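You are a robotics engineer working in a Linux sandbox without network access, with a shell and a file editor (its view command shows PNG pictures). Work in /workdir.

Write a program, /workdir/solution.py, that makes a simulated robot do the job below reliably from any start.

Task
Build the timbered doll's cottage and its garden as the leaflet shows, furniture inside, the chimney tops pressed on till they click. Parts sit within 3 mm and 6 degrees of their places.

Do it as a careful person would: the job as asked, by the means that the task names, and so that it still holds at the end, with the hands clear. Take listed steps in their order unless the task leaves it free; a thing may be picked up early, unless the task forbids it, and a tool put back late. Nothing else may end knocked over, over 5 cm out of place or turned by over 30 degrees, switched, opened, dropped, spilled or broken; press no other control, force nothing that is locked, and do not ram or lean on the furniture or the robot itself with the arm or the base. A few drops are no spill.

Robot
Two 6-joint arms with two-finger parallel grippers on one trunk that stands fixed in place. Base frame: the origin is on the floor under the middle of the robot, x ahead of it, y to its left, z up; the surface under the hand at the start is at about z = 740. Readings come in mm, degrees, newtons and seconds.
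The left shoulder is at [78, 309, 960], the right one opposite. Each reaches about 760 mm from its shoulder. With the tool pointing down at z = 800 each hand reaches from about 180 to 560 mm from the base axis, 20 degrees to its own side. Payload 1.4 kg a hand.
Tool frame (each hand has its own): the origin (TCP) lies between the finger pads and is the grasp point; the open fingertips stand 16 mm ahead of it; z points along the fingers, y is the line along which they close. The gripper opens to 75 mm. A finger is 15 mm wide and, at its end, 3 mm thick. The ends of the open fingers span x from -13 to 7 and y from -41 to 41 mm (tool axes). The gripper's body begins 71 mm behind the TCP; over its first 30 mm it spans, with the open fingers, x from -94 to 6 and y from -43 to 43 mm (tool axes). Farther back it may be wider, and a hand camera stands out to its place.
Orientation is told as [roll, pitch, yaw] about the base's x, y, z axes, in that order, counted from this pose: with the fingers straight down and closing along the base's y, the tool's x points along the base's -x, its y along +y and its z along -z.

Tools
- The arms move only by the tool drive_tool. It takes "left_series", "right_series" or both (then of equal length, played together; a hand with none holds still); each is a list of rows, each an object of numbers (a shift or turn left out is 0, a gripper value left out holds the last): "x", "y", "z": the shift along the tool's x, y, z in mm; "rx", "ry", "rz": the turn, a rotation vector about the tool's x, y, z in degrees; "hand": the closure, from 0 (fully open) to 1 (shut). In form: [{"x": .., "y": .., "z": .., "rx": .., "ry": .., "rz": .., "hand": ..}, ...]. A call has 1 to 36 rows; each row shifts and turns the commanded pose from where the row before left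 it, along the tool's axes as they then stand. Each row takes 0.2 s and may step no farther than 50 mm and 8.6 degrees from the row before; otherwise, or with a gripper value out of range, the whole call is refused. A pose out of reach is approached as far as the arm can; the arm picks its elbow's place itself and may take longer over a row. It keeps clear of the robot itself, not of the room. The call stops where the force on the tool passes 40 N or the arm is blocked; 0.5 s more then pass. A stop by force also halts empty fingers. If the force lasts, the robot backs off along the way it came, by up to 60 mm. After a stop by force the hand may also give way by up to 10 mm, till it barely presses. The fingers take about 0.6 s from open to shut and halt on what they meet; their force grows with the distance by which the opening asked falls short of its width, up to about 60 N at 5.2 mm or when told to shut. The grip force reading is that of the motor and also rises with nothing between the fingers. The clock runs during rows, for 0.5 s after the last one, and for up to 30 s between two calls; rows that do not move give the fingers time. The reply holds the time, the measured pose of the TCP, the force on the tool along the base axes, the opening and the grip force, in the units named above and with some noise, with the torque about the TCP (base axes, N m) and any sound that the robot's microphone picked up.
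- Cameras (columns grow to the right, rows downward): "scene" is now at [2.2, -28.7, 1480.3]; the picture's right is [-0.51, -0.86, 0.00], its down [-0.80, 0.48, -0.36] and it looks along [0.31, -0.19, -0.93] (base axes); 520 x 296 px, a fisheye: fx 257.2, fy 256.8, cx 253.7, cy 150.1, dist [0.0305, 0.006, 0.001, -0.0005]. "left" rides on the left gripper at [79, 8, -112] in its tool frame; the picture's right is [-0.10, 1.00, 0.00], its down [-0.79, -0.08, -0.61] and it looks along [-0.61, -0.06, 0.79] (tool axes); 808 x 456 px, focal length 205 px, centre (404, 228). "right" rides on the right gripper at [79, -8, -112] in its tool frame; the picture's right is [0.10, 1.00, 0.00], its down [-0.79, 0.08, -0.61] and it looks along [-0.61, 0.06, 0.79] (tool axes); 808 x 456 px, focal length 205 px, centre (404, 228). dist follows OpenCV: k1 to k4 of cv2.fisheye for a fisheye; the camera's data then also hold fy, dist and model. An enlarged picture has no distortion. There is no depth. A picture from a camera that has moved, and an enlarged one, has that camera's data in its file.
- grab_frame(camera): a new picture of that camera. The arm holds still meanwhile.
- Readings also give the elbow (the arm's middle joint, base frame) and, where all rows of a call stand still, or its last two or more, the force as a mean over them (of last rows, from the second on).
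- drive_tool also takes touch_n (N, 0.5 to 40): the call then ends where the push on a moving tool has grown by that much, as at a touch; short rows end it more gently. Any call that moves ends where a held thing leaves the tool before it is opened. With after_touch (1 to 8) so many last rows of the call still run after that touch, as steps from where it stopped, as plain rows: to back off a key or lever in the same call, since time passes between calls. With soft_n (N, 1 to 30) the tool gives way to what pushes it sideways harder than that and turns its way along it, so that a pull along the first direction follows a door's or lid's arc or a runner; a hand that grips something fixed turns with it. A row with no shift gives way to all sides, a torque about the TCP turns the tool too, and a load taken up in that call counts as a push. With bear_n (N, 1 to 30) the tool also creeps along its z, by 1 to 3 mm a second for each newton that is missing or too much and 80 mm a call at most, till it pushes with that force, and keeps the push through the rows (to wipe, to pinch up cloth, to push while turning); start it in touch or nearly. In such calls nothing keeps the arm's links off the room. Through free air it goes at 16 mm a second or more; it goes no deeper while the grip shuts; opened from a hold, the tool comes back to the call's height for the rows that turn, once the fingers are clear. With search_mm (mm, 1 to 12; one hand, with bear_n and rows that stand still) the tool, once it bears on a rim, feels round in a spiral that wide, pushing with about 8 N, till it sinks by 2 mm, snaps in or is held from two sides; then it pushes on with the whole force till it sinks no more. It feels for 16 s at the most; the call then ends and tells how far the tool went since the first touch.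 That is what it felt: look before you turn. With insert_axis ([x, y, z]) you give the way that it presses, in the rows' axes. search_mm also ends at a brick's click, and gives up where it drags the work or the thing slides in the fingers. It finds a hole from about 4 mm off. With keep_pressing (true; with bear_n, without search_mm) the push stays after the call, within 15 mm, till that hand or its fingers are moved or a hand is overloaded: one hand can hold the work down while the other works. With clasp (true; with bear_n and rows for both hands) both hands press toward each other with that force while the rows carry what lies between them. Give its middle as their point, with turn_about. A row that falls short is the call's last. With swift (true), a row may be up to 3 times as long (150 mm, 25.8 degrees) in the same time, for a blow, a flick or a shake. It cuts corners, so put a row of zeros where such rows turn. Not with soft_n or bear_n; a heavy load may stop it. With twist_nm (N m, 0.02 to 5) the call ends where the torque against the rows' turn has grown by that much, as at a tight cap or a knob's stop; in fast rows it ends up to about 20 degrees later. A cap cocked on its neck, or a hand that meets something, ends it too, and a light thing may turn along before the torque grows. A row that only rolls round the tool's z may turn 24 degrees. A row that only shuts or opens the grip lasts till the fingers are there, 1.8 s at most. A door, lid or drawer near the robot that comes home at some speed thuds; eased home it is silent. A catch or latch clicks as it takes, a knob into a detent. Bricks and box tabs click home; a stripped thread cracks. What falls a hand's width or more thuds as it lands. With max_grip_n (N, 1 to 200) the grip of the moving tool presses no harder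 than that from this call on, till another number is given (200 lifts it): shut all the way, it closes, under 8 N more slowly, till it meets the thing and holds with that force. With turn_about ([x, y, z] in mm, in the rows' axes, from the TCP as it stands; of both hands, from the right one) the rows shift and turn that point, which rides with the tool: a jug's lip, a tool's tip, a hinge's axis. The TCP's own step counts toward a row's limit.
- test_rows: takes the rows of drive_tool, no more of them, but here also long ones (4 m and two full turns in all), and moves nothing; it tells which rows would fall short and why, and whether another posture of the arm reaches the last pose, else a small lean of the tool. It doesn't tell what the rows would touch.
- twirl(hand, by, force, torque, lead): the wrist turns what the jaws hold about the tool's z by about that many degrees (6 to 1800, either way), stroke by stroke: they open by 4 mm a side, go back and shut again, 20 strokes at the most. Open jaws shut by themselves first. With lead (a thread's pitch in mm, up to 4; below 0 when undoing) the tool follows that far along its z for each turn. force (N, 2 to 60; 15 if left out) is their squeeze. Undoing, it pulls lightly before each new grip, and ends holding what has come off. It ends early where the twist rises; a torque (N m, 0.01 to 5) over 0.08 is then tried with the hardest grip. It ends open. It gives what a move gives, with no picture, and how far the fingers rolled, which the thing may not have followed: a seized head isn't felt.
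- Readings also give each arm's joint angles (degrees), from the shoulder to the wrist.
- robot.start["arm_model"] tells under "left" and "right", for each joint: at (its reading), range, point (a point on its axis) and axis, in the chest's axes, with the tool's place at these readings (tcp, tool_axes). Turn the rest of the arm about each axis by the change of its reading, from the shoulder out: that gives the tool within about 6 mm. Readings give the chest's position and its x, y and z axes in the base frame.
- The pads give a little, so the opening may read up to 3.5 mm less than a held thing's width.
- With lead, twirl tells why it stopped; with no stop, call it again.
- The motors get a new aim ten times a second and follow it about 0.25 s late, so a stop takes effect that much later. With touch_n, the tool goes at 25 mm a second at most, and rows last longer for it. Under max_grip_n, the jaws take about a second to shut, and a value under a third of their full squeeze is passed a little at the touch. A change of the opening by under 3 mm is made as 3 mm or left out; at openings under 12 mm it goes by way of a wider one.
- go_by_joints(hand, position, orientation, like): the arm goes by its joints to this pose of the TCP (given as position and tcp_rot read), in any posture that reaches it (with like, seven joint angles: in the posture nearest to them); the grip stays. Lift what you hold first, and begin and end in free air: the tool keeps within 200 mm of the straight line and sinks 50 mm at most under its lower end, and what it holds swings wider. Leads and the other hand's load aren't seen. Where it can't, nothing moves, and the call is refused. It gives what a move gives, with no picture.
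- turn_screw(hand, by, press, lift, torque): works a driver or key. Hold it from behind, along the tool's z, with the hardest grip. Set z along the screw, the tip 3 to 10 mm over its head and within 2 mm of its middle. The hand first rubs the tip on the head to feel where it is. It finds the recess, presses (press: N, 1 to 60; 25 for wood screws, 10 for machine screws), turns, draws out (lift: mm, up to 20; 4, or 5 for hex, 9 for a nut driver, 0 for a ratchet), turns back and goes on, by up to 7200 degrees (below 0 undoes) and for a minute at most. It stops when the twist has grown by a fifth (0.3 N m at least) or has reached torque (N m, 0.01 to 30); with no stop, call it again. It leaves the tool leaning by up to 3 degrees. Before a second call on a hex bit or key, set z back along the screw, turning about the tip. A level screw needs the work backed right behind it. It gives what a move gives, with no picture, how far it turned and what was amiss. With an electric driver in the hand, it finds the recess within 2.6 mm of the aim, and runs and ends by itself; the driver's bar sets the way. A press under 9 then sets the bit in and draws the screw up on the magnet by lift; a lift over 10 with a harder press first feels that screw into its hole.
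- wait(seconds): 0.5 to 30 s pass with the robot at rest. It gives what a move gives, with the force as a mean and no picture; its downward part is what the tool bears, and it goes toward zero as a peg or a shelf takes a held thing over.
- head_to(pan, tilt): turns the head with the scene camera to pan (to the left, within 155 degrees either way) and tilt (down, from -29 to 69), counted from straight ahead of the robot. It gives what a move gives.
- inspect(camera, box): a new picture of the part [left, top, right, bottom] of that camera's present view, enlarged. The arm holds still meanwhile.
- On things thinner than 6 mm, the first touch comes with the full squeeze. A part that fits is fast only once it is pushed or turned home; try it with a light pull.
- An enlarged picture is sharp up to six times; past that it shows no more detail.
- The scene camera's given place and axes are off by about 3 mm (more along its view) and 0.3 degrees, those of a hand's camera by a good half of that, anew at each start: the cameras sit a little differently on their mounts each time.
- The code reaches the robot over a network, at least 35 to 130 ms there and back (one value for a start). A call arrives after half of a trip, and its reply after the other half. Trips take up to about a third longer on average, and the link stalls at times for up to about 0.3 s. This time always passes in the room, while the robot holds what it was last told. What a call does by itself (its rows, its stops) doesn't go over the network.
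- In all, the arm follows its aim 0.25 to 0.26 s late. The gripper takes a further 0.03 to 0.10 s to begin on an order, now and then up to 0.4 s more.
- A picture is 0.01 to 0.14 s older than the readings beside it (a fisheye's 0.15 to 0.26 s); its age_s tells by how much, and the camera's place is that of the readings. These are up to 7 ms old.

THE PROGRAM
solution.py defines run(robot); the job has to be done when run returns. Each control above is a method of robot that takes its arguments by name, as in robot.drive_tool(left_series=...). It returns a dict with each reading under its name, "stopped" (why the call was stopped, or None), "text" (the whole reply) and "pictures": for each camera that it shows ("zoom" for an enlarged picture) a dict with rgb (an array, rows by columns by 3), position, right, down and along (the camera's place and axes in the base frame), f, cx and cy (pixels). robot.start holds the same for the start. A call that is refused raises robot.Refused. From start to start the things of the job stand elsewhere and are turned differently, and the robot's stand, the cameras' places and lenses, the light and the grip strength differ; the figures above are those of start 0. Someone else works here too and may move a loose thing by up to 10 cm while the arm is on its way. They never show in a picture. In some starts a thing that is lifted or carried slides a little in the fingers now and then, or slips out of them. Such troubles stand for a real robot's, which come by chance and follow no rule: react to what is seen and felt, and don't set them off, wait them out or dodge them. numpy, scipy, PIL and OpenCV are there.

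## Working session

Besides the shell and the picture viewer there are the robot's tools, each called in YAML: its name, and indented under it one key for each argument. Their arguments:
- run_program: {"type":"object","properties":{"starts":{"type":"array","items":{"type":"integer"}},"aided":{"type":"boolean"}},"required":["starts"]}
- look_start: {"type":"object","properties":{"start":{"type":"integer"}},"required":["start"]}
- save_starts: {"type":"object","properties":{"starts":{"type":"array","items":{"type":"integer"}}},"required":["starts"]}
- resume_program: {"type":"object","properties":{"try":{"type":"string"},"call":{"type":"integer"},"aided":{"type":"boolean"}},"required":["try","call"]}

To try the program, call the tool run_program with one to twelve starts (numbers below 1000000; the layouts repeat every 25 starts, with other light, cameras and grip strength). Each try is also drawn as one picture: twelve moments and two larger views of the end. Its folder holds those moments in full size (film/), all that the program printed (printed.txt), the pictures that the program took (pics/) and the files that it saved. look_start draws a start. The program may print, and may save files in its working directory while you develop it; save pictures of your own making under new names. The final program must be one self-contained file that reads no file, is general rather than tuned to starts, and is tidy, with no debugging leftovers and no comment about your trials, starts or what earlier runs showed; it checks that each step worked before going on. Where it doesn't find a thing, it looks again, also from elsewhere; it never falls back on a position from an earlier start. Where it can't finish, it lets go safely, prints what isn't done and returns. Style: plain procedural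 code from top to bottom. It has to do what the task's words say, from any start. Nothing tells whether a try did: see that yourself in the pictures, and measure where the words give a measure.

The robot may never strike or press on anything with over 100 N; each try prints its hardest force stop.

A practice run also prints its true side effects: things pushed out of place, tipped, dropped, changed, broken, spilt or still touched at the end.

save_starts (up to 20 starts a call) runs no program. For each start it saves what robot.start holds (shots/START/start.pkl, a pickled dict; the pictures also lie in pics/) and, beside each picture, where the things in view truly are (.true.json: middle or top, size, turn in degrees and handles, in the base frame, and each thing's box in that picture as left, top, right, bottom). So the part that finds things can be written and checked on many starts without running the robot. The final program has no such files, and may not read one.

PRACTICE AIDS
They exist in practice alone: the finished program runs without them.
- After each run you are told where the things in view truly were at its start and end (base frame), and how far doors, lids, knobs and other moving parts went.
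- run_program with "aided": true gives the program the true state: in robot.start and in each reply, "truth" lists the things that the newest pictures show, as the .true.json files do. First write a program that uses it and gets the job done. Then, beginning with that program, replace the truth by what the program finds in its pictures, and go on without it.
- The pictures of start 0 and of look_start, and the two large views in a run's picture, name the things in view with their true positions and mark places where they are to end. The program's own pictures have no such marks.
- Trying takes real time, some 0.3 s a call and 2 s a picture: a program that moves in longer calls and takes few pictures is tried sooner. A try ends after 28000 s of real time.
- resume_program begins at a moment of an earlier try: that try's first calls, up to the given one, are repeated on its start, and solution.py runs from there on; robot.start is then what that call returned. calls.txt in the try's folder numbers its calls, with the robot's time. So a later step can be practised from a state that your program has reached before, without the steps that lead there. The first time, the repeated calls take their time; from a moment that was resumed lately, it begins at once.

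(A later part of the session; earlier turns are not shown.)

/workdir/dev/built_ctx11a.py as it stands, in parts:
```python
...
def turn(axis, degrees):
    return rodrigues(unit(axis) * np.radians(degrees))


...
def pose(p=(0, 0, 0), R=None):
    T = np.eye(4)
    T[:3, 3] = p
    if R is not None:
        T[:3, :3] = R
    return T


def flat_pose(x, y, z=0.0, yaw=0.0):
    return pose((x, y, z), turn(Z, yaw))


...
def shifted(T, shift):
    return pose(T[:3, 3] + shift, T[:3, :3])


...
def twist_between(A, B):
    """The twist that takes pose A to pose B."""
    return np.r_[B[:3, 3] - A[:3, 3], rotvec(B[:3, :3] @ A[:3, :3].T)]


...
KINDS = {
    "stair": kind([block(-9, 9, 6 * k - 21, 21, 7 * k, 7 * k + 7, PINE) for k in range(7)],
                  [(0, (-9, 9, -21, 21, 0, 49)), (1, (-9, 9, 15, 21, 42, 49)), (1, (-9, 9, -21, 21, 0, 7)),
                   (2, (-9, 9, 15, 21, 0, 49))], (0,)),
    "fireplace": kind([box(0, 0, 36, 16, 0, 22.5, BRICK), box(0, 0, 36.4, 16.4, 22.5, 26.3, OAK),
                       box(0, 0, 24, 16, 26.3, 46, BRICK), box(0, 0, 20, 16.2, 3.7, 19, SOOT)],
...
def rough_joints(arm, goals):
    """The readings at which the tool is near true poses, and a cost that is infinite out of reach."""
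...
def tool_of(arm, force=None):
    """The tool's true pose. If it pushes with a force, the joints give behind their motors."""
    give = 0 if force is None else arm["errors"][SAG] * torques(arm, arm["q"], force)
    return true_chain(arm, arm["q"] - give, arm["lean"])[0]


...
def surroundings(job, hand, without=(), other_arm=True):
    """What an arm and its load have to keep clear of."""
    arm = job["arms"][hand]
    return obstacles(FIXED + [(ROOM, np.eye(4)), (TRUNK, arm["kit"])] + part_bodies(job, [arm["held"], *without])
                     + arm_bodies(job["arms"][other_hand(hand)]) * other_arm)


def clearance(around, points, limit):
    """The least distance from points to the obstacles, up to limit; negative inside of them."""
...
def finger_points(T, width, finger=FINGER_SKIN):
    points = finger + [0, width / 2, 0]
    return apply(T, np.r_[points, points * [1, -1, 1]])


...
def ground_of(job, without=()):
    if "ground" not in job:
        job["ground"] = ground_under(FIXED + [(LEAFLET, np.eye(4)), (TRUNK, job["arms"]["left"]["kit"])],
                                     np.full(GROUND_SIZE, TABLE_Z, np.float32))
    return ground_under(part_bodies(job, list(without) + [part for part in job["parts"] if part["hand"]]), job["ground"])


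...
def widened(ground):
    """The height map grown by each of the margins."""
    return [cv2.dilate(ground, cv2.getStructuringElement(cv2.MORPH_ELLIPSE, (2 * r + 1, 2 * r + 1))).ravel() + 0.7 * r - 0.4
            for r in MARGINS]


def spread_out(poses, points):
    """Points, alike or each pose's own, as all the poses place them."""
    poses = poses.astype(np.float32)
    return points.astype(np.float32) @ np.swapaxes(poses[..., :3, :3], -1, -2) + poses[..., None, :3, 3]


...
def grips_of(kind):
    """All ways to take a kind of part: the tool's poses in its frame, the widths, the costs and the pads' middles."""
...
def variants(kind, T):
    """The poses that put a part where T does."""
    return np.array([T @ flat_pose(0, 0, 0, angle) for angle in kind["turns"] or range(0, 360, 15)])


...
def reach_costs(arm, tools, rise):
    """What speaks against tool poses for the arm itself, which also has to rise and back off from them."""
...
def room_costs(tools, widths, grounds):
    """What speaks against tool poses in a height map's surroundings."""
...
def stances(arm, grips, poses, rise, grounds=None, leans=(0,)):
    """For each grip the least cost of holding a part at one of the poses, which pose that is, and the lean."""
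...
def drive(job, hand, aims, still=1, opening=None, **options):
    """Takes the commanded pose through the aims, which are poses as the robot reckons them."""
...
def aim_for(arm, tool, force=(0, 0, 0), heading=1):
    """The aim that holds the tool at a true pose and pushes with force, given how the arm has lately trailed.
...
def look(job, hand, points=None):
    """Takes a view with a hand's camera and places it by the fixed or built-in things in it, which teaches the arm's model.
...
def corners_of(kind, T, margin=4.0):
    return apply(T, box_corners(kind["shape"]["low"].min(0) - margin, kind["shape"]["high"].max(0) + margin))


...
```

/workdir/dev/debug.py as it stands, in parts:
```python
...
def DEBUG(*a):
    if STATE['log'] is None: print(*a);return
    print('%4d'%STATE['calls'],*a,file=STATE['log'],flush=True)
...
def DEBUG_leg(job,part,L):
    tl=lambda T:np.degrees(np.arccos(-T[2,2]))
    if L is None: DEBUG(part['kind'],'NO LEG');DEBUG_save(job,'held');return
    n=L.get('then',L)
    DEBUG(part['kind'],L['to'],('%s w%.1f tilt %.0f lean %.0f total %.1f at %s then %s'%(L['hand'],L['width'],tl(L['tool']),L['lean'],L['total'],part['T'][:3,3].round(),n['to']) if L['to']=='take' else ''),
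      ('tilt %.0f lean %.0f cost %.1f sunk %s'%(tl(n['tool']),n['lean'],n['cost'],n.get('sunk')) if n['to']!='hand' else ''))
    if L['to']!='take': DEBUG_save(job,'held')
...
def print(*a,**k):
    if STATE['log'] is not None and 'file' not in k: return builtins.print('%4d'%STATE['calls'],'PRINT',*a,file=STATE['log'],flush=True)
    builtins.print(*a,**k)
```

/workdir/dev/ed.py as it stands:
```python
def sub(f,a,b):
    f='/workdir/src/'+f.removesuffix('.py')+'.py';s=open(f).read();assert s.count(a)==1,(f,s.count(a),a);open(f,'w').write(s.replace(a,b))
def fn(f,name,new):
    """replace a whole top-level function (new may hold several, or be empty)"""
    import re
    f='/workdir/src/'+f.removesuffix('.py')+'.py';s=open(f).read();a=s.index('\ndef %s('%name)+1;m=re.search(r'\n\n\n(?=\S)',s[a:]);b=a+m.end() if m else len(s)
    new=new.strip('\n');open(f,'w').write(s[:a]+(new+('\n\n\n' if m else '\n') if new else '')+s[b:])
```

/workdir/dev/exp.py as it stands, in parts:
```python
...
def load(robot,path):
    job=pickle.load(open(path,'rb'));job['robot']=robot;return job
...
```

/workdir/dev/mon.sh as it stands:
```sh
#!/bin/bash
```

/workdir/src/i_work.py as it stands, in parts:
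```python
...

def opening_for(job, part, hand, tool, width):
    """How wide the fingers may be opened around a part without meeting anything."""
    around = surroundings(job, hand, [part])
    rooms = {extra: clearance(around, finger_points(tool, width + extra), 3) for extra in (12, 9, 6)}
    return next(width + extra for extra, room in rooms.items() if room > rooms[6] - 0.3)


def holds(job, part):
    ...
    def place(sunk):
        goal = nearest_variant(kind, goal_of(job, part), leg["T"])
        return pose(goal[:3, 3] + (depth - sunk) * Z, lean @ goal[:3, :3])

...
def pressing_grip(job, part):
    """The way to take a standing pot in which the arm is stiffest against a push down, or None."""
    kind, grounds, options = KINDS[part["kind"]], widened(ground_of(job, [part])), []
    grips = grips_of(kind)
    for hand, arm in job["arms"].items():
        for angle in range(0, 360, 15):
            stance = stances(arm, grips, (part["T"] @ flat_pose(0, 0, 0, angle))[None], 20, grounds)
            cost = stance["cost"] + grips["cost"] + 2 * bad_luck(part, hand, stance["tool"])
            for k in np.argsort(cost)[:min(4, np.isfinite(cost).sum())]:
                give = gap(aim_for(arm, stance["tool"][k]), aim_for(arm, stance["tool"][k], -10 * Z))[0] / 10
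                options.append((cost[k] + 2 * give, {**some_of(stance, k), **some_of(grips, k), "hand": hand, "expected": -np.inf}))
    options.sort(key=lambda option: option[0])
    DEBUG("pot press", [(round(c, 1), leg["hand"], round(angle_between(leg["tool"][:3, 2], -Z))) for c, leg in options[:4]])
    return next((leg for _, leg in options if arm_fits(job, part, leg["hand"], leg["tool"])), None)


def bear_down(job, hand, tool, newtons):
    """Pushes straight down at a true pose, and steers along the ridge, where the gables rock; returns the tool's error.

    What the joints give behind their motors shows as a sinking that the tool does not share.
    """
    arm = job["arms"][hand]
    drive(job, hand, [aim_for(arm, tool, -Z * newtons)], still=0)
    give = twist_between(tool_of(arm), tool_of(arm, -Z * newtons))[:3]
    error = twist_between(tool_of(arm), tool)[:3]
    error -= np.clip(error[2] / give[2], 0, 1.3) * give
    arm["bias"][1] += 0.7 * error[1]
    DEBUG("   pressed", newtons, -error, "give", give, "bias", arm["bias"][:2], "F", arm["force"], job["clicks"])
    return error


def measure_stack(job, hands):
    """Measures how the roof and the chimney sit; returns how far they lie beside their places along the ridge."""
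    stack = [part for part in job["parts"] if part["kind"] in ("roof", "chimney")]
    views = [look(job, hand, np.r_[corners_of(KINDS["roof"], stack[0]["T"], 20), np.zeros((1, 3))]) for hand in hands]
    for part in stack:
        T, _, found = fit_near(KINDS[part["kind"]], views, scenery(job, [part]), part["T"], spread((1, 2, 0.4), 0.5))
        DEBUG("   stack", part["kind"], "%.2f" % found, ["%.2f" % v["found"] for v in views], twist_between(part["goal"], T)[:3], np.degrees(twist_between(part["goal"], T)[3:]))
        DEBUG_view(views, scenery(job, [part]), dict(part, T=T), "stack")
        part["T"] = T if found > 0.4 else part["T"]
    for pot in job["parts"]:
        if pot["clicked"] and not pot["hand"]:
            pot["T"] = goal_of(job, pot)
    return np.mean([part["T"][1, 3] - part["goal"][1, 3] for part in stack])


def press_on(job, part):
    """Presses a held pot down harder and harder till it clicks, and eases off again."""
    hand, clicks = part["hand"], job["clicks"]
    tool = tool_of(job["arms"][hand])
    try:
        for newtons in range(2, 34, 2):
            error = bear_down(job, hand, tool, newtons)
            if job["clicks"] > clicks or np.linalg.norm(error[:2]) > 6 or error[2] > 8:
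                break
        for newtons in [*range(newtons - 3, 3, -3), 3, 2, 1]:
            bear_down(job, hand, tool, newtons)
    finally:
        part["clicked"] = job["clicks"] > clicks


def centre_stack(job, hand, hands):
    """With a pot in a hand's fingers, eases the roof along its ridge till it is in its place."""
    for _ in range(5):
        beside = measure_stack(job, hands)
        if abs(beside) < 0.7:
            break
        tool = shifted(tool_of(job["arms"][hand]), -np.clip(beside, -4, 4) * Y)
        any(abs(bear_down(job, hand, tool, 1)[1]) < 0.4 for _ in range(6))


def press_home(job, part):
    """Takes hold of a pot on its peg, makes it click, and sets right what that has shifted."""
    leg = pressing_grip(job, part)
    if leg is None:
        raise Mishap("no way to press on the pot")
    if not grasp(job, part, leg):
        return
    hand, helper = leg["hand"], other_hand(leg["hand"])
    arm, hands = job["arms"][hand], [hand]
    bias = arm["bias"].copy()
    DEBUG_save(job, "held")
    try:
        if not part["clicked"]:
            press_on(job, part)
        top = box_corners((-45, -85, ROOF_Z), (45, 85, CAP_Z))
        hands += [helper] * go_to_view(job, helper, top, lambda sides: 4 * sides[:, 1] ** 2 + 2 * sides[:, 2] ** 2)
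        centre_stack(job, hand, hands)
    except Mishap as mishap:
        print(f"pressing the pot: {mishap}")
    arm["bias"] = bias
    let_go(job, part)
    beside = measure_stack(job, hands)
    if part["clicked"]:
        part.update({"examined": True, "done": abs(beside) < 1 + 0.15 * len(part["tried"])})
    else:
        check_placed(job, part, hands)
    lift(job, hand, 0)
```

```bash
cd /workdir; cat > dev/t.py <<'EOF'
import sys;sys.path.insert(0,'/workdir/dev')
from ed import *
fn('i_work','opening_for','''def opening_for(job, part, hand, tool, width):
    """How wide the fingers may be opened around a part without meeting anything, be it beneath them or beside them."""
    around = surroundings(job, hand, [part])
    rooms = {extra: np.array([clearance(around, finger_points(shifted(tool, up * Z), width + extra), 3) for up in (0, 2.5)])
             for extra in (12, 9, 6)}
    return next(width + extra for extra, room in rooms.items() if (room > rooms[6] - 0.3).all())
''')
sub('i_work','''            stance = stances(arm, grips, (part["T"] @ flat_pose(0, 0, 0, angle))[None], 20, grounds)
''','''            # The fingers have to stay clear of the chimney's cap as the pot sinks.
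            stance = stances(arm, grips, shifted(part["T"] @ flat_pose(0, 0, 0, angle), -4.5 * Z)[None], 25, grounds)
            stance["tool"] = pose(4.5 * Z) @ stance["tool"]
''')
fn('i_work','bear_down','''def bear_down(job, hand, tool, newtons):
    """Pushes straight down at a true pose and steers against drift; returns the tool's error.

    What the joints give behind their motors shows as a sinking that the tool does not share.
    Across the ridge, a chimney under load holds the tool in place by itself.
    """
    arm = job["arms"][hand]
    drive(job, hand, [aim_for(arm, tool, -Z * newtons)], still=0)
    give = twist_between(tool_of(arm), tool_of(arm, -Z * newtons))[:3]
    error = twist_between(tool_of(arm), tool)[:3]
    error -= np.clip(error[2] / give[2], 0, 1.3) * give
    arm["bias"][:2] += 0.7 * error[:2] * [newtons < 7, 1]
    DEBUG("   pressed", newtons, -error, "give", give, "bias", arm["bias"][:2], "F", arm["force"], job["clicks"])
    return error
''')
sub('i_work','''    """Measures how the roof and the chimney sit; returns how far they lie beside their places along the ridge."""
    stack = [part for part in job["parts"] if part["kind"] in ("roof", "chimney")]
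    views = [look(job, hand, np.r_[corners_of(KINDS["roof"], stack[0]["T"], 20), np.zeros((1, 3))]) for hand in hands]''',
'''    """Measures the roof and the chimney; returns how far the chimney leans across the ridge, and both have slid along it."""
    roof, chimney = stack = [part for part in job["parts"] if part["kind"] in ("roof", "chimney")]
    views = [look(job, hand, np.r_[corners_of(KINDS["roof"], roof["T"], 20), np.zeros((1, 3))]) for hand in hands]''')
sub('i_work','''    return np.mean([part["T"][1, 3] - part["goal"][1, 3] for part in stack])''',
'''    return np.array([chimney["T"][0, 3] - roof["T"][0, 3], np.mean([part["T"][1, 3] - part["goal"][1, 3] for part in stack]), 0])''')
fn('i_work','centre_stack','''def centre_stack(job, hand, hands):
    """With a pot in a hand's fingers, eases the chimney upright and the roof along its ridge into its place."""
    for _ in range(4):
        beside = measure_stack(job, hands)
        if np.abs(beside).max() < 1.1:
            break
        tool = shifted(tool_of(job["arms"][hand]), -np.clip(beside, -4, 4))
        any(np.abs(bear_down(job, hand, tool, 2)[:2]).max() < 0.45 for _ in range(6))
''')
sub('i_work','''"done": abs(beside) < 1 + 0.15 * len(part["tried"])}''','''"done": np.abs(beside).max() < min(1.3 + 0.12 * len(part["tried"]), 2.5)}''')
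sub('i_work','range(2, 34, 2)','range(2, 30, 2)')
EOF
python3 dev/t.py; python3 dev/names.py; awk '$1>=289 && $1<=560' runs/050_start0/log.txt | grep -v " q [0-9]\|SAVED" | cut -c1-150 | sed 's/np.float64//g' | head -100
```

```text
unused set()
 289 long wall take left w4.0 tilt 43 lean 18 total 35.5 at [ 34. 232.   0.] then hand 
 294    last look 0.70 [0.07 0.33 0.27] [-0.1  -0.15 -0.11]
 296    close_on [ 1.18 -2.64  1.85] [ 0.53 -0.33 -0.04]
 297    close_on [-0.71 -0.12 -0.52] [ 0.26 -0.04  0.14]
 298    grip 6.2 4.0 10.7
 299    REPLY left stopped in row 7 (left hand): the held thing left the tool; the commanded pose is now the measured one ['stopped in row 7 (left han
 299 PRINT advance: the left arm was stopped: stopped in row 7 (left hand): the held thing left the tool; the commanded pose is now the measured one
 303    patch 3365 [ 42.58 240.63   7.19]
 304    found long wall [ 56.68 238.69  15.2 ] [ 1.  0. -0.] -109
 311    examined long wall 2 ((0.36555039290784097), (0.10279727928108627))
 311 long wall take left w57.6 tilt 15 lean -15 total 39.4 at [ 57. 238.  15.] then hand 
 316    last look 0.93 [-0.24 -0.13  0.39] [-0.07  0.12 -0.05]
 318    close_on [3.11 0.09 1.66] [-0.41 -0.83 -0.05]
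 319    close_on [0.69 0.2  1.97] [ 0.12 -0.08 -0.11]
 320    close_on [ 0.2  -0.01  0.66] [ 0.17 -0.08 -0.14]
 321    grip 45.0 57.6 4.9
 329    examined long wall 2 ((0.6050041457364065), (0.48619779601642965))
 329 long wall take left w57.6 tilt 15 lean -15 total 39.0 at [ 56. 238.  15.] then hand 
 335    last look 0.96 [-0.22 -0.15  0.48] [-0.07  0.01 -0.02]
 337    close_on [ 1.05 -0.02 -0.17] [-0.13 -0.41  0.21]
 338    grip 41.2 57.6 7.3
 346    examined long wall 2 ((0.7114440338742145), (0.21280426677597705))
 346 long wall take left w57.6 tilt 15 lean -15 total 42.1 at [ 55. 238.  15.] then hand 
 351    last look 0.98 [-0.24 -0.13  0.57] [-0.05 -0.03 -0.01]
 353    close_on [  0.71   1.12 -11.19] [-0.02  0.04 -0.  ]
 354    close_on [-4.56  2.23 -4.54] [0.18 0.87 0.08]
 355    close_on [-6.01  2.07 -1.13] [ 0.33  1.51 -0.09]
 356    close_on [-3.78  1.48 -4.81] [ 0.22  1.43 -0.3 ]
 364    examined long wall 2 ((0.6000790208206818), (0.04391246539221425))
 364 long wall take left w57.6 tilt 15 lean -15 total 43.5 at [ 55. 238.  15.] then hand 
 369    last look 0.98 [-0.19 -0.13  0.54] [-0.05 -0.04 -0.03]
 371    close_on [ -1.01   0.64 -11.4 ] [ 0.15  0.23 -0.13]
 372    close_on [ -0.95   0.77 -11.11] [ 0.15  0.4  -0.12]
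 373    close_on [-4.33  1.2  -5.64] [ 0.3   1.08 -0.13]
 374    close_on [-6.25  1.33 -0.86] [ 0.24  1.64 -0.24]
 383    examined long wall 2 ((0.6112360607378101), (0.12090899571704831))
 383 long wall take left w57.6 tilt 21 lean -18 total 44.4 at [ 55. 238.  15.] then hand 
 389    last look 0.97 [-0.25 -0.27  0.58] [-0.02 -0.03 -0.03]
 391    close_on [-13.81   3.57 -18.88] [ 0.78  2.92 -0.47]
 392    close_on [-13.77   1.02 -17.15] [ 0.25  1.67 -0.53]
 393    close_on [-14.11   0.31 -16.69] [ 0.21  1.77 -0.05]
 394    close_on [-13.77  -0.3  -15.85] [ 0.34  2.25 -0.38]
 402    examined long wall 2 ((0.6693595196877625), (0.06436279613997224))
 402 long wall take left w57.6 tilt 15 lean -15 total 45.8 at [ 55. 238.  15.] then hand 
 407    last look 0.19 [-2.96  2.11  0.04] [-0.28 -0.31 -0.04]
 413    examined long wall 2 ((0.07474145515927144), (0.07618839442242122))
 413 long wall take left w57.6 tilt 21 lean -18 total 46.6 at [ 55. 238.  15.] then hand 
 419    last look 0.96 [-0.28 -0.31  0.59] [-0.03 -0.   -0.02]
 421    close_on [-14.71   3.46 -18.33] [ 0.94  2.65 -0.46]
 422    close_on [-14.66   2.67 -16.49] [ 0.68  1.85 -0.27]
 423    close_on [-13.72   1.55 -17.07] [ 0.49  1.48 -0.38]
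 424    close_on [-13.77   1.35 -16.96] [ 0.55  2.15 -0.17]
 432    examined long wall 2 ((0.7210080830201148), (0.043451940298111565))
 432 long wall take left w57.6 tilt 15 lean -15 total 48.1 at [ 55. 239.  15.] then hand 
 437    last look 0.97 [-0.27 -0.18  0.61] [-0.1  -0.05 -0.03]
 439    close_on [  0.43   0.87 -12.01] [ 0.24  0.46 -0.12]
 440    close_on [-4.72  0.92 -4.4 ] [ 0.26  1.   -0.2 ]
 441    close_on [-6.41  0.94 -0.7 ] [ 0.31  1.15 -0.25]
 442    close_on [ 4.17 -1.8   1.81] [-0.26 -0.83 -0.13]
 450    examined long wall 2 ((0.7011715640024928), (0.09284110570911468))
 450 long wall take left w57.6 tilt 21 lean -18 total 49.0 at [ 55. 238.  15.] then hand 
 456    last look 0.95 [-0.3  -0.17  0.48] [-0.05  0.01 -0.  ]
 458    close_on [  3.33   4.24 -11.17] [-0.28 -0.29  0.83]
 459    close_on [  1.08   3.25 -10.92] [-0.1  -0.27  0.75]
 460    close_on [  0.86   2.41 -10.53] [0.21 0.11 0.2 ]
 461    close_on [-5.75 -0.01  1.26] [ 0.31  1.2  -0.43]
 469    examined long wall 2 ((1.0422485632964809), (0.06084920688868448))
 469 long wall take left w57.6 tilt 15 lean -15 total 48.4 at [ 56. 238.  15.] then hand 
 475    last look 0.98 [-0.29 -0.14  0.59] [-0.06 -0.   -0.01]
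 477    close_on [ -0.24   0.73 -12.  ] [ 0.19  0.54 -0.  ]
 478    close_on [-4.91  1.44 -3.14] [ 0.19  1.04 -0.06]
 479    close_on [-4.1   0.84 -3.58] [ 0.14  1.16 -0.12]
 480    close_on [-4.2   0.94 -2.9 ] [ 0.1   1.08 -0.11]
 488    examined long wall 2 ((0.659636289489512), (0.07773881450441876))
 488 long wall take left w57.6 tilt 15 lean -15 total 50.0 at [ 56. 238.  15.] then hand 
 494    last look 0.98 [-0.28 -0.17  0.59] [-0.09  0.   -0.01]
 496    close_on [ -0.05   2.64 -11.72] [-0.19  0.2   0.43]
 497    close_on [-4.47  3.51 -3.7 ] [0.05 1.02 0.25]
 498    close_on [-5.35  3.29 -1.2 ] [0.12 1.25 0.11]
 499    close_on [-4.33  2.42 -2.8 ] [ 0.17  1.37 -0.14]
 507    examined long wall 2 ((0.6682834432549878), (0.11190563041118128))
 507 long wall take left w57.6 tilt 15 lean -15 total 51.4 at [ 56. 238.  15.] then hand 
 512    last look 0.95 [-0.29 -0.08  0.51] [-0.17 -0.01  0.05]
 514    close_on [1.81 1.83 1.43] [ 0.03 -0.25  0.19]
 515    close_on [-0.11  0.79  0.92] [ 0.05 -0.1   0.07]
 516    grip 42.9 57.6 7.0
 524    examined long wall 2 ((0.8768436494776719), (0.25277114447066923))
 524 long wall take left w57.6 tilt 21 lean -18 total 52.5 at [ 56. 238.  15.] then hand 
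 530    last look 0.96 [-0.26 -0.21  0.5 ] [-0.06  0.02 -0.  ]
 532    close_on [  6.5    4.77 -10.36] [ 0.27 -1.24  1.17]
 533    close_on [  4.56   3.8  -10.5 ] [ 0.31 -0.8   0.64]
 534    close_on [-5.05 -0.21  1.05] [0.06 0.77 0.14]
 535    close_on [-3.56 -1.49  1.44] [ 0.32  1.27 -0.56]
 543    examined long wall 2 ((0.5812466687755061), (0.050642712821394494))
 543 long wall take left w57.6 tilt 15 lean -15 total 53.5 at [ 56. 238.  15.] then hand 
 549    last look 0.98 [-0.2  -0.17  0.4 ] [-0.01  0.01 -0.03]
 551    close_on [ -4.8    1.15 -11.61] [0.16 1.25 0.2 ]
 552    close_on [-3.17  0.87 -5.49] [0.18 1.07 0.03]
 553    close_on [-4.25  0.71 -2.52] [ 0.13  1.03 -0.13]
 554    close_on [-4.4   0.66 -2.17] [ 0.17  1.2  -0.25]
```

```bash
cd /workdir; awk '$1>=267 && $1<=430' runs/050_start7/log.txt | grep -v " q [0-9]\|SAVED" | cut -c1-170 | sed 's/np.float64//g' | head -90; awk '$1>=295 && $1<=300' runs/050_start0/moves.txt | cut -c1-220; for r in 033 034 038; do grep -A12 "long wall take" runs/${r}_start0/log.txt | grep "take\|grip\|REPLY\|tight\|held" | cut -c1-150 | head -8; echo; done
```

```text
 267 long wall take left w4.0 tilt 33 lean -15 total 29.8 at [ 34. 232.   0.] then hand 
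 273    last look 0.77 [-0.24 -0.05  0.5 ] [0.05 0.38 0.  ]
 275    close_on [-0.3  -3.53  0.46] [-0.01 -0.31 -0.23]
 276    close_on [ 0.9  -3.82  4.06] [-0.12 -0.39 -0.27]
 277    close_on [-0.05 -0.18  0.89] [-0.01 -0.07 -0.24]
 278    grip 4.3 4.0 9.8
 279    REPLY left stopped in row 7 (left hand): the held thing left the tool; the commanded pose is now the measured one ['stopped in row 7 (left hand): the held thing l
 279 PRINT advance: the left arm was stopped: stopped in row 7 (left hand): the held thing left the tool; the commanded pose is now the measured one
 290    examined long wall 2 ((0.7359815583194484), (0.13376227296288842))
 290 long wall take left w4.0 tilt 42 lean 15 total 30.0 at [ 34. 231.  -0.] then hand 
 295    last look 0.61 [ 0.16 -0.01  0.22] [-0.44 -0.15 -0.06]
 297    close_on [ 0.48 -2.11  0.34] [ 0.46 -0.14  0.01]
 298    close_on [-1.56 -1.01 -1.28] [0.37 0.37 0.08]
 299    close_on [-1.27 -1.21 -0.45] [0.   0.11 0.14]
 300    close_on [ 2.63 -0.7   2.5 ] [-0.01 -0.53  0.13]
 301    grip 5.2 4.0 11.4
 303    tightened 2.7 56.6
 303 long wall hand  
 312    searched in hand 0.42 -> 0.40 ((13.52751542999482), (15.90857485737461))
 312    held 0.42 ['0.97', '0.74'] [ 1.54 -1.57 -1.62] [ 0.04  0.22 -0.44] sd [0.15 1.2  0.61]
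 314    close_on [-0.68 -0.79 -0.55] [-0.13 -0.28  0.05]
 315    grip 2.9 4.0 56.2
 319 long wall goal  tilt 62 lean -18 cost 12.5 sunk 8
 326    held 0.83 ['0.78', '0.84'] [ 2.43 -2.63 -7.63] [-1.59  0.18 -0.82] sd [0.19 0.16 0.19]
 327    hover 0.75 -0.64
 328    hover 0.96 -1.36
 329    hover 1.04 1.95
 330    hover 0.20 -1.16
 332    held 0.86 ['0.75', '0.82'] [ 0.3  -0.43  0.47] [-0.12 -0.05  0.  ] sd [0.19 0.16 0.2 ]
 332    aligned 0.35 -0.83
 333    lowered to 8 errors 1.32 4.10 [ 0.9 -0.9  2. ]
 335    held 0.88 ['0.80', '0.82'] [-0.05 -0.09  0.08] [ 0.02 -0.12  0.08] sd [0.19 0.17 0.21]
 335    entered 1.19 4.21
 341    nudged -1 found 0.96 ((0.2841158806813946), (0.33339855988560557))
 345    placed 0.92 off 0.34 angle 0.27 [ 0.11 -0.15  0.28]
 346 side wall take right w4.0 tilt 41 lean -9 total 6.4 at [-70. 200.   0.] then goal tilt 40 lean 0 cost 1.1 sunk 58
 352    last look 0.79 [-0.35  0.01  0.09] [0.13 0.33 0.23]
 354    close_on [-0.64 -0.1   1.49] [ 0.08 -0.02  0.1 ]
 355    close_on [0.7  0.9  1.98] [ 0.27 -0.29  0.15]
 356    close_on [-0.4   0.42  0.02] [-0.06  0.32 -0.04]
 357    grip 3.2 4.0 53.2
 359    tightened 2.7 56.4
 359 side wall goal  tilt 40 lean 0 cost 1.2 sunk 58
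 369    searched in hand 0.13 -> 0.85 ((32.134868046225165), (24.777250142947224))
 369    held 0.85 ['0.78', '0.86'] [30.34  0.71 -7.25] [  0.72 -24.38  -0.5 ] sd [0.16 0.19 0.19]
 369 side wall NO LEG
 369 side wall table (put away)
 386        -550 q -0.21 shown 1.72 found 0.16 [-164.42 -219.54   15.19] [-0.06  0.24  0.97] 176
 386    examined side wall 2 ((13.282247299675165), (15.928961530336899))
 386 side wall take right w4.0 tilt 30 lean 0 total 1.4 at [-164. -221.   -0.] then goal tilt 30 lean 0 cost 0.3 sunk 58
 391    last look 0.78 [-0.13  0.39 -0.05] [-0.24  0.04 -0.12]
 393    close_on [ 0.01 -0.19 -0.78] [0.13 0.22 0.21]
 394    grip 2.9 4.0 55.8
 395 side wall goal  tilt 30 lean 0 cost 0.3 sunk 58
 403    held 0.83 ['0.83', '0.86'] [-0.29 -0.14 -0.6 ] [0.03 0.1  0.1 ] sd [0.16 0.2  0.19]
 404    hover 1.94 0.60
 405    hover 1.07 -2.10
 406    hover 1.81 0.05
 407    hover 1.26 -2.96
 408    hover 1.60 1.80
 409    hover 1.98 1.66
 411    held 0.80 ['0.79', '0.85'] [0.02 0.79 0.36] [0.06 0.06 0.48] sd [0.16 0.19 0.19]
 411    aligned 2.93 1.98
 412    hover 2.04 0.17
 413    hover 0.47 0.59
 415    held 0.82 ['0.82', '0.84'] [-0.   -0.34  0.32] [-0.06  0.05 -0.2 ] sd [0.15 0.2  0.18]
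 415    aligned 0.50 0.88
 416    lowered to 8 errors 0.77 -6.69 [1.8 0.4 2.4]
 418    held 0.88 ['0.80', '0.83'] [ 0.43  0.49 -0.01] [ 0.04 -0.19  0.32] sd [0.17 0.18 0.2 ]
 418    entered 0.74 -6.83
 419    lowered to 58 errors 0.67 -0.08 [2.4 1.3 7.1]
 425    placed 0.89 off 0.28 angle 0.69 [ 0.24 -0.02  0.14]
 426 side wall take left w4.0 tilt 50 lean 0 total 4.4 at [-18. 200.   0.] then goal tilt 50 lean 0 cost 2.2 sunk 58
295 558.1 left 7 [ 24.43 256.34  66.43] q [  4.85  60.52  56.81  42.69  49.39 -83.2 ] dq [ 0.15  0.89 -1.23  0.56  0.2  -0.27] lag [ 1.47 -1.01 -2.68] F [-4.5  1.   1.8] w 22.0
296 560.1 left 7 [ 30.73 240.86  55.44] q [  6.4   63.34  54.19  41.27  49.42 -82.  ] dq [ 0.26  0.84 -1.17  0.45  0.8  -0.02] lag [ 1.56 -0.64 -3.17] F [-4.4  0.8  0.5] w 22.0
297 562.2 left 7 [ 32.62 238.34  57.81] q [  6.71  63.62  53.09  41.89  49.81 -82.  ] dq [ 0.21  0.53 -0.32 -0.13  0.81  0.1 ] lag [ 0.55  0.07 -4.24] F [-2.6  1.1  1.6] w 22.0
298 564.5 left 1 [ 28.22 237.03  56.17] q [  6.86  63.77  52.81  42.92  49.69 -80.59] dq [ 0.06  0.38 -0.04 -1.16  0.93 -1.31] lag [ 5.02  1.46 -2.8 ] F [1.4 1.  1.2] w 6.2
299 567.0 left 7 [ 37.87 236.19 115.85] q [  6.99  58.84  49.72  46.8   50.4  -80.31] dq [ 0.03 -0.85 -0.3   0.52 -0.02 -0.24] lag [ 0.71 -0.36  9.43] F [ 2.9 -0.1 -1.6] w 0.0
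300 572.9 right 26 [-391.58 -353.77  221.73] q [-38.05  -7.97 113.82  73.99  90.43  -8.23] dq [-0.54 -1.7  -0.39  2.26 -0.42 -0.37] lag [-7.05  4.55  8.07] F [1.7 0.1 0.4] w 28.0
 196 long wall take left w4.0 tilt 18 lean -15 total 28.2 at [ 34. 232.   0.] then hand 
 207    grip 3.1 4.0 59.6
 208 SAVED held clock 421 real 293 cpu 84
 210 SAVED held clock 434 real 312 cpu 94

 226 long wall take left w4.0 tilt 25 lean -15 total 39.7 at [ 34. 232.   0.] then hand 
 238    grip 6.9 4.0 4.9
 240    tightened 3.2 60.8
 240 SAVED held clock 475 real 373 cpu 90
 250    held 0.46 ['0.00', '0.83'] [ 0.76 -0.1   0.74] [ 0.12  0.54 -0.5 ] sd [0.33 1.26 0.93]

 241 long wall take left w4.0 tilt 62 lean 21 total 32.7 at [ 34. 232.   0.] then goal tilt 64 lean 27 cost 17.7 sunk 8
 252    grip 4.9 4.0 10.1
 253    REPLY left stopped in row 7 (left hand): the held thing left the tool; the commanded pose is now the measured one ['stopped in row 7 (left han
 253    MISHAP advance the left arm was stopped: stopped in row 7 (left hand): the held thing left the tool; the commanded pose is now the measured on
 257 long wall take left w4.0 tilt 53 lean 21 total 32.7 at [ 34. 232.   0.] then goal tilt 55 lean 27 cost 17.1 sunk 8
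 267    grip 0.0 4.0 30.5
 269 long wall take left w4.0 tilt 62 lean 21 total 33.0 at [ 34. 231.   0.] then goal tilt 64 lean 27 cost 17.8 sunk 8
 279    grip 7.6 4.0 8.9
```

```bash
cd /workdir; sed -n 47,59p src/b_kit.py; sed -n 114,148p src/b_kit.py | cut -c1-190; cat > dev/t.py <<'EOF'
from lib import *
import lib
def tilt(T): return np.degrees(np.arccos(-T[2,2]))
for f in ('runs/050_start0/job289.pkl',glob.glob('runs/050_start7/job26*.pkl')[0]):
    job=pickle.load(open(f,'rb'));part=job['parts'][2];kind=KINDS['long wall'];grips=grips_of(kind);grounds=widened(ground_of(job,[part]));arm=job['arms']['left']
    print(f,arm['errors'][:12],arm['range'].T)
    poses=variants(kind,part['T']);tools=(poses[None]@grips['G'][:,None]).reshape(-1,4,4);pads=spread_out(poses,grips['pad']).transpose(1,0,2).reshape(-1,3);w=np.repeat(grips['width'],2);gc=np.repeat(grips['cost'],2)
    k=(np.abs(tools[:,0,1])>.9)&(tools[:,2,2]<.2);tools,pads,w,gc=tools[k],pads[k],w[k],gc[k]
    for lim in (38,32):
        lib.STRAIGHT_ELBOW=lim
        for a in (0,3,6,9,12,15):
            for b in range(0,40,3):
                R=turn(Z,b)@turn(Y,-a);t=tools.copy();t[:,:3,:3]=R@tools[:,:3,:3];t[:,:3,3]=pads+(tools[:,:3,3]-pads)@R.T
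                c=reach_costs(arm,t,25);j=np.flatnonzero(np.isfinite(c))
                if len(j): c[j]+=room_costs(t[j],w[j],grounds)
                if np.isfinite(c).any():
                    j=np.argmin(c+gc);print(' lim',lim,'pitch',a,'yaw',b,'n',np.isfinite(c).sum(),'cost %.1f'%c[j],'gc %.1f'%gc[j],'tilt %.0f'%tilt(t[j]),'pad',pads[j],'q',rough_joints(arm,t[j])[0]);break
EOF
python3 dev/t.py
```

```text
def foot(dx, dy, inset, height, colour):
    """The bevelled lower end of a part."""
    return solid([(a * (dx / 2 - less), b * (dy / 2 - less), z) for a in (-1, 1) for b in (-1, 1)
                  for less, z in ((inset, 0), (0, height))], colour)


def wall_solids(length, studs=(), sill=True):
    end = length / 2 - 3.5
    return ([box(0, 0, 4, length, 2, 57.6, PLASTER), foot(4, length, 1, 2, PLASTER), painted(-end, end, 52, 56, BEAM)]
            + [painted(-end, end, z, z + 4, BEAM) for z in (2, 16) if sill]
            + [painted(y - 1.9, y + 1.9, 6, 52, BEAM) for y in studs])


def holder_solids(x, y, length, height):
    end = length / 2 + 7
    return ([box(x + s * 5.3, y, 5.8, 2 * end, 0, height, PINE) for s in (-1, 1)]
            + [box(x, y + s * (end - 3), 4.8, 6, 0, height, PINE) for s in (-1, 1)])


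def kind(solids, faces, turns=(0, 180)):
    """A kind of part. Faces are what the pads may take: the axis they close along and a box.

    Turns are those about z that leave it the same; a turned part has none listed.
    """
    size = np.ptp(np.concatenate([s["points"] for s in solids]), axis=0).max()
    form = shape(solids, np.clip(size / 35, 0.6, 1.5))
    volumes = [ConvexHull(s["points"]).volume for s in solids]
    return {"shape": form, "skin": skin(solids, max(2.5, size / 25)), "size": size, "turns": turns,
            "centre": (form["points"].min(0) + form["points"].max(0)) / 2,
            "middle": np.average([s["points"].mean(0) for s in solids], 0, volumes),
            "faces": [(axis, np.reshape(b, (3, 2))) for axis, b in faces]}


def wall_kind(solids, length):
    return kind(solids, [(axis, (-2, 2, -length / 2, length / 2, 0, 57.6)) for axis in (0, 2)])


KINDS = {
    "stair": kind([block(-9, 9, 6 * k - 21, 21, 7 * k, 7 * k + 7, PINE) for k in range(7)],
                  [(0, (-9, 9, -21, 21, 0, 49)), (1, (-9, 9, 15, 21, 42, 49)), (1, (-9, 9, -21, 21, 0, 7)),
                   (2, (-9, 9, 15, 21, 0, 49))], (0,)),
    "fireplace": kind([box(0, 0, 36, 16, 0, 22.5, BRICK), box(0, 0, 36.4, 16.4, 22.5, 26.3, OAK),
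                       box(0, 0, 24, 16, 26.3, 46, BRICK), box(0, 0, 20, 16.2, 3.7, 19, SOOT)],
                      [(1, (-12, 12, -8, 8, 0, 46)), (0, (-12, 12, -8, 8, 26.3, 46)), (0, (-18, 18, -8, 8, 0, 26.3)),
                       (2, (-12, 12, -8, 8, 0, 46))]),
    "side wall": wall_kind(wall_solids(74, (-12, 12)), 74),
    "long wall": wall_kind(wall_solids(134, (-48, -24, 0, 24, 48)), 134),
    "door": wall_kind(wall_solids(34, sill=False) + [painted(-11, 11, 0, 46.1, RED)], 34),
runs/050_start0/job289.pkl [-10.44  -0.12   0.72  -0.    -0.02   0.     0.53   0.28   0.34  -2.33   1.9    0.4 ] [[-148.  -88.    2.  -88.    2. -118.]
 [ 173.  118.  175.   88.  178.  118.]]
 lim 38 pitch 0 yaw 15 n 14 cost 1.9 gc 2.1 tilt 60 pad [ 33.6  247.49  52.4 ] q [  0.38  70.16  48.42  39.08  31.74 -60.85]
 lim 38 pitch 3 yaw 12 n 8 cost 2.1 gc 2.1 tilt 60 pad [ 33.6  247.49  52.4 ] q [  0.36  70.9   46.76  41.74  31.17 -66.41]
 lim 38 pitch 6 yaw 12 n 48 cost 1.7 gc 2.0 tilt 50 pad [ 33.6  245.63  52.19] q [  3.04  68.39  47.04  44.65  42.04 -67.86]
 lim 38 pitch 9 yaw 9 n 48 cost 1.6 gc 2.0 tilt 51 pad [ 33.6  245.63  52.19] q [  2.99  67.77  48.47  44.17  41.53 -72.34]
 lim 38 pitch 12 yaw 6 n 52 cost 1.6 gc 2.0 tilt 51 pad [ 33.6  245.63  52.19] q [  2.88  67.22  49.84  43.7   40.88 -76.86]
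 lim 38 pitch 15 yaw 3 n 165 cost 1.3 gc 1.2 tilt 33 pad [ 33.6  236.8   54.76] q [ 1.86 69.75 46.86 48.48 59.65 95.46]
 lim 32 pitch 0 yaw 15 n 36 cost 1.5 gc 2.1 tilt 60 pad [ 33.6  247.49  52.4 ] q [  0.38  70.16  48.42  39.08  31.74 -60.85]
 lim 32 pitch 3 yaw 12 n 24 cost 1.6 gc 2.1 tilt 60 pad [ 33.6  247.49  52.4 ] q [  0.36  70.9   46.76  41.74  31.17 -66.41]
 lim 32 pitch 6 yaw 9 n 12 cost 1.8 gc 2.1 tilt 60 pad [ 33.6  247.49  52.4 ] q [  0.3   71.73  45.    44.48  30.54 -72.05]
 lim 32 pitch 9 yaw 6 n 8 cost 1.7 gc 2.4 tilt 51 pad [ 33.6  231.64  54.69] q [  4.03  70.2   41.8   50.35  40.79 -74.98]
 lim 32 pitch 12 yaw 3 n 16 cost 1.8 gc 2.0 tilt 51 pad [ 33.6  245.63  52.19] q [  2.64  70.76  42.46  50.9   39.74 -81.38]
 lim 32 pitch 15 yaw 0 n 204 cost 1.1 gc 1.0 tilt 25 pad [ 33.6  238.9   51.94] q [ 4.25 70.99 41.48 53.89 69.37 94.42]
runs/050_start7/job267.pkl [ 4.96 -1.04 -0.48  0.   -0.02 -0.   -0.41  0.19  0.42  0.97  0.09  1.91] [[-148.  -88.    2.  -88.    2. -118.]
 [ 173.  118.  175.   88.  178.  118.]]
 lim 38 pitch 0 yaw 12 n 14 cost 1.9 gc 2.1 tilt 60 pad [ 33.6  247.49  52.4 ] q [  1.05  69.12  49.08  40.03  32.31 -67.21]
 lim 38 pitch 3 yaw 9 n 6 cost 2.1 gc 2.1 tilt 60 pad [ 33.6  247.49  52.4 ] q [  1.03  69.95  47.27  42.91  31.82 -72.91]
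 lim 38 pitch 6 yaw 9 n 58 cost 1.5 gc 2.0 tilt 50 pad [ 33.6  245.63  52.19] q [  3.71  66.5   49.53  43.38  42.7  -73.26]
 lim 38 pitch 9 yaw 6 n 58 cost 1.5 gc 2.0 tilt 51 pad [ 33.6  245.63  52.19] q [  3.65  65.96  50.78  43.07  42.21 -77.81]
 lim 38 pitch 12 yaw 3 n 194 cost 1.1 gc 1.0 tilt 23 pad [ 33.6  238.9   51.94] q [ 5.35 67.46 46.96 50.25 71.72 96.6 ]
 lim 38 pitch 15 yaw 0 n 385 cost 0.9 gc 0.7 tilt 18 pad [ 33.6  236.52  51.86] q [ 8.21 64.61 49.67 48.93 81.94 96.03]
 lim 32 pitch 0 yaw 12 n 32 cost 1.5 gc 2.1 tilt 60 pad [ 33.6  247.49  52.4 ] q [  1.05  69.12  49.08  40.03  32.31 -67.21]
 lim 32 pitch 3 yaw 9 n 24 cost 1.6 gc 2.1 tilt 60 pad [ 33.6  247.49  52.4 ] q [  1.03  69.95  47.27  42.91  31.82 -72.91]
 lim 32 pitch 6 yaw 6 n 24 cost 1.7 gc 2.0 tilt 50 pad [ 33.6  245.63  52.19] q [  3.52  70.11  42.06  50.57  41.7  -77.77]
 lim 32 pitch 9 yaw 3 n 28 cost 1.6 gc 2.0 tilt 51 pad [ 33.6  245.63  52.19] q [  3.44  69.49  43.5   50.24  41.22 -82.39]
 lim 32 pitch 12 yaw 0 n 199 cost 1.0 gc 0.8 tilt 23 pad [ 33.6  231.31  49.14] q [ 6.38 71.11 41.3  52.89 71.21 94.6 ]
 lim 32 pitch 15 yaw 0 n 523 cost 0.5 gc 0.7 tilt 18 pad [ 33.6  236.52  51.86] q [ 8.21 64.61 49.67 48.93 81.94 96.03]
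```

```bash
cd /workdir; grep -n "LEANS\|\"lean\"\|LIGHT\|FIRM" src/*.py | cut -c1-210; ls runs/040_start12 runs/039_start12 | grep job
```

```text
src/d_arm.py:110:    T, P, A, load = true_chain(arm, q, arm["lean"], errors)
src/d_arm.py:115:    return camera, np.hstack([foot, J, J * load, -J * arm["lean"], np.block([[R, O], [O, R]])])
src/d_arm.py:157:    return true_chain(arm, arm["q"] - give, arm["lean"])[0]
src/d_arm.py:161:    arm["lean"] = np.clip(arm["lean"] + np.where(np.abs(q - arm["q"]) > 0.04, q - arm["q"], 0) / 0.15, -1, 1)
src/e_plan.py:26:    T, P, A, _ = true_chain(arm, arm["q"] if q is None else q, arm["lean"])
src/e_route.py:9:LEANS = sorted(range(-27, 28, 3), key=abs)  # of the pads, where the arm cannot reach otherwise
src/e_route.py:182:    return {"cost": cost[best], "T": poses[which], "lean": lean[best], "tool": tools[best]}
src/e_route.py:188:    ways = [(depth, LEANS[:1], 0), (25, LEANS[:1], 1.5), (8, LEANS[1:], 1.5)][:3 if depth > 25 else 1]
src/e_route.py:313:        picks = [stances(arm, grips, variants(kind, part["T"]), rise_at(part, part["T"]), grounds, LEANS) for arm in arms]
src/e_route.py:316:        start = grips["cost"] + [pick["cost"] + askew * (pick["lean"] != 0) + bad_luck(part, hand, pick["tool"])
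src/i_work.py:7:FIRM, LIGHT = 200, 8  # limits of the grip's force
src/i_work.py:51:def close_on(job, hand, tool, width, newtons=FIRM):
src/i_work.py:63:            return max(width - 4.5, 0.6) < arm["width"] < width + (2 if newtons == FIRM else 6)
src/i_work.py:85:    opening = opening_for(job, part, hand, leg["tool"], leg["width"] + abs(leg["lean"]) / 3)
src/i_work.py:103:    if not close_on(job, hand, tool, leg["width"], LIGHT if leg["lean"] else FIRM):
src/i_work.py:114:        if leg["lean"]:
src/i_work.py:115:            set_opening(job, leg["hand"], 0, max_grip_n=FIRM)
src/i_work.py:256:    arm, lean = job["arms"][hand], turn(np.cross(leg["tool"][:3, 1], Z), leg["lean"])
src/i_work.py:283:    first, loose = min(leg["sunk"], 8), leg["lean"] or part["kind"] == "pot"
src/i_work.py:293:            lower(-4, first, 1 if leg["lean"] else 3)
src/i_work.py:304:    if leg["lean"]:
src/i_work.py:305:        stand_up(job, part, leg["lean"], hands)
src/y_run.py:80:    for rests, leans in ((rests_of(kind), LEANS[:1]), (rests_of(kind), LEANS), ([hanging], LEANS[:1])):
job46.pkl
job103.pkl
job46.pkl
```

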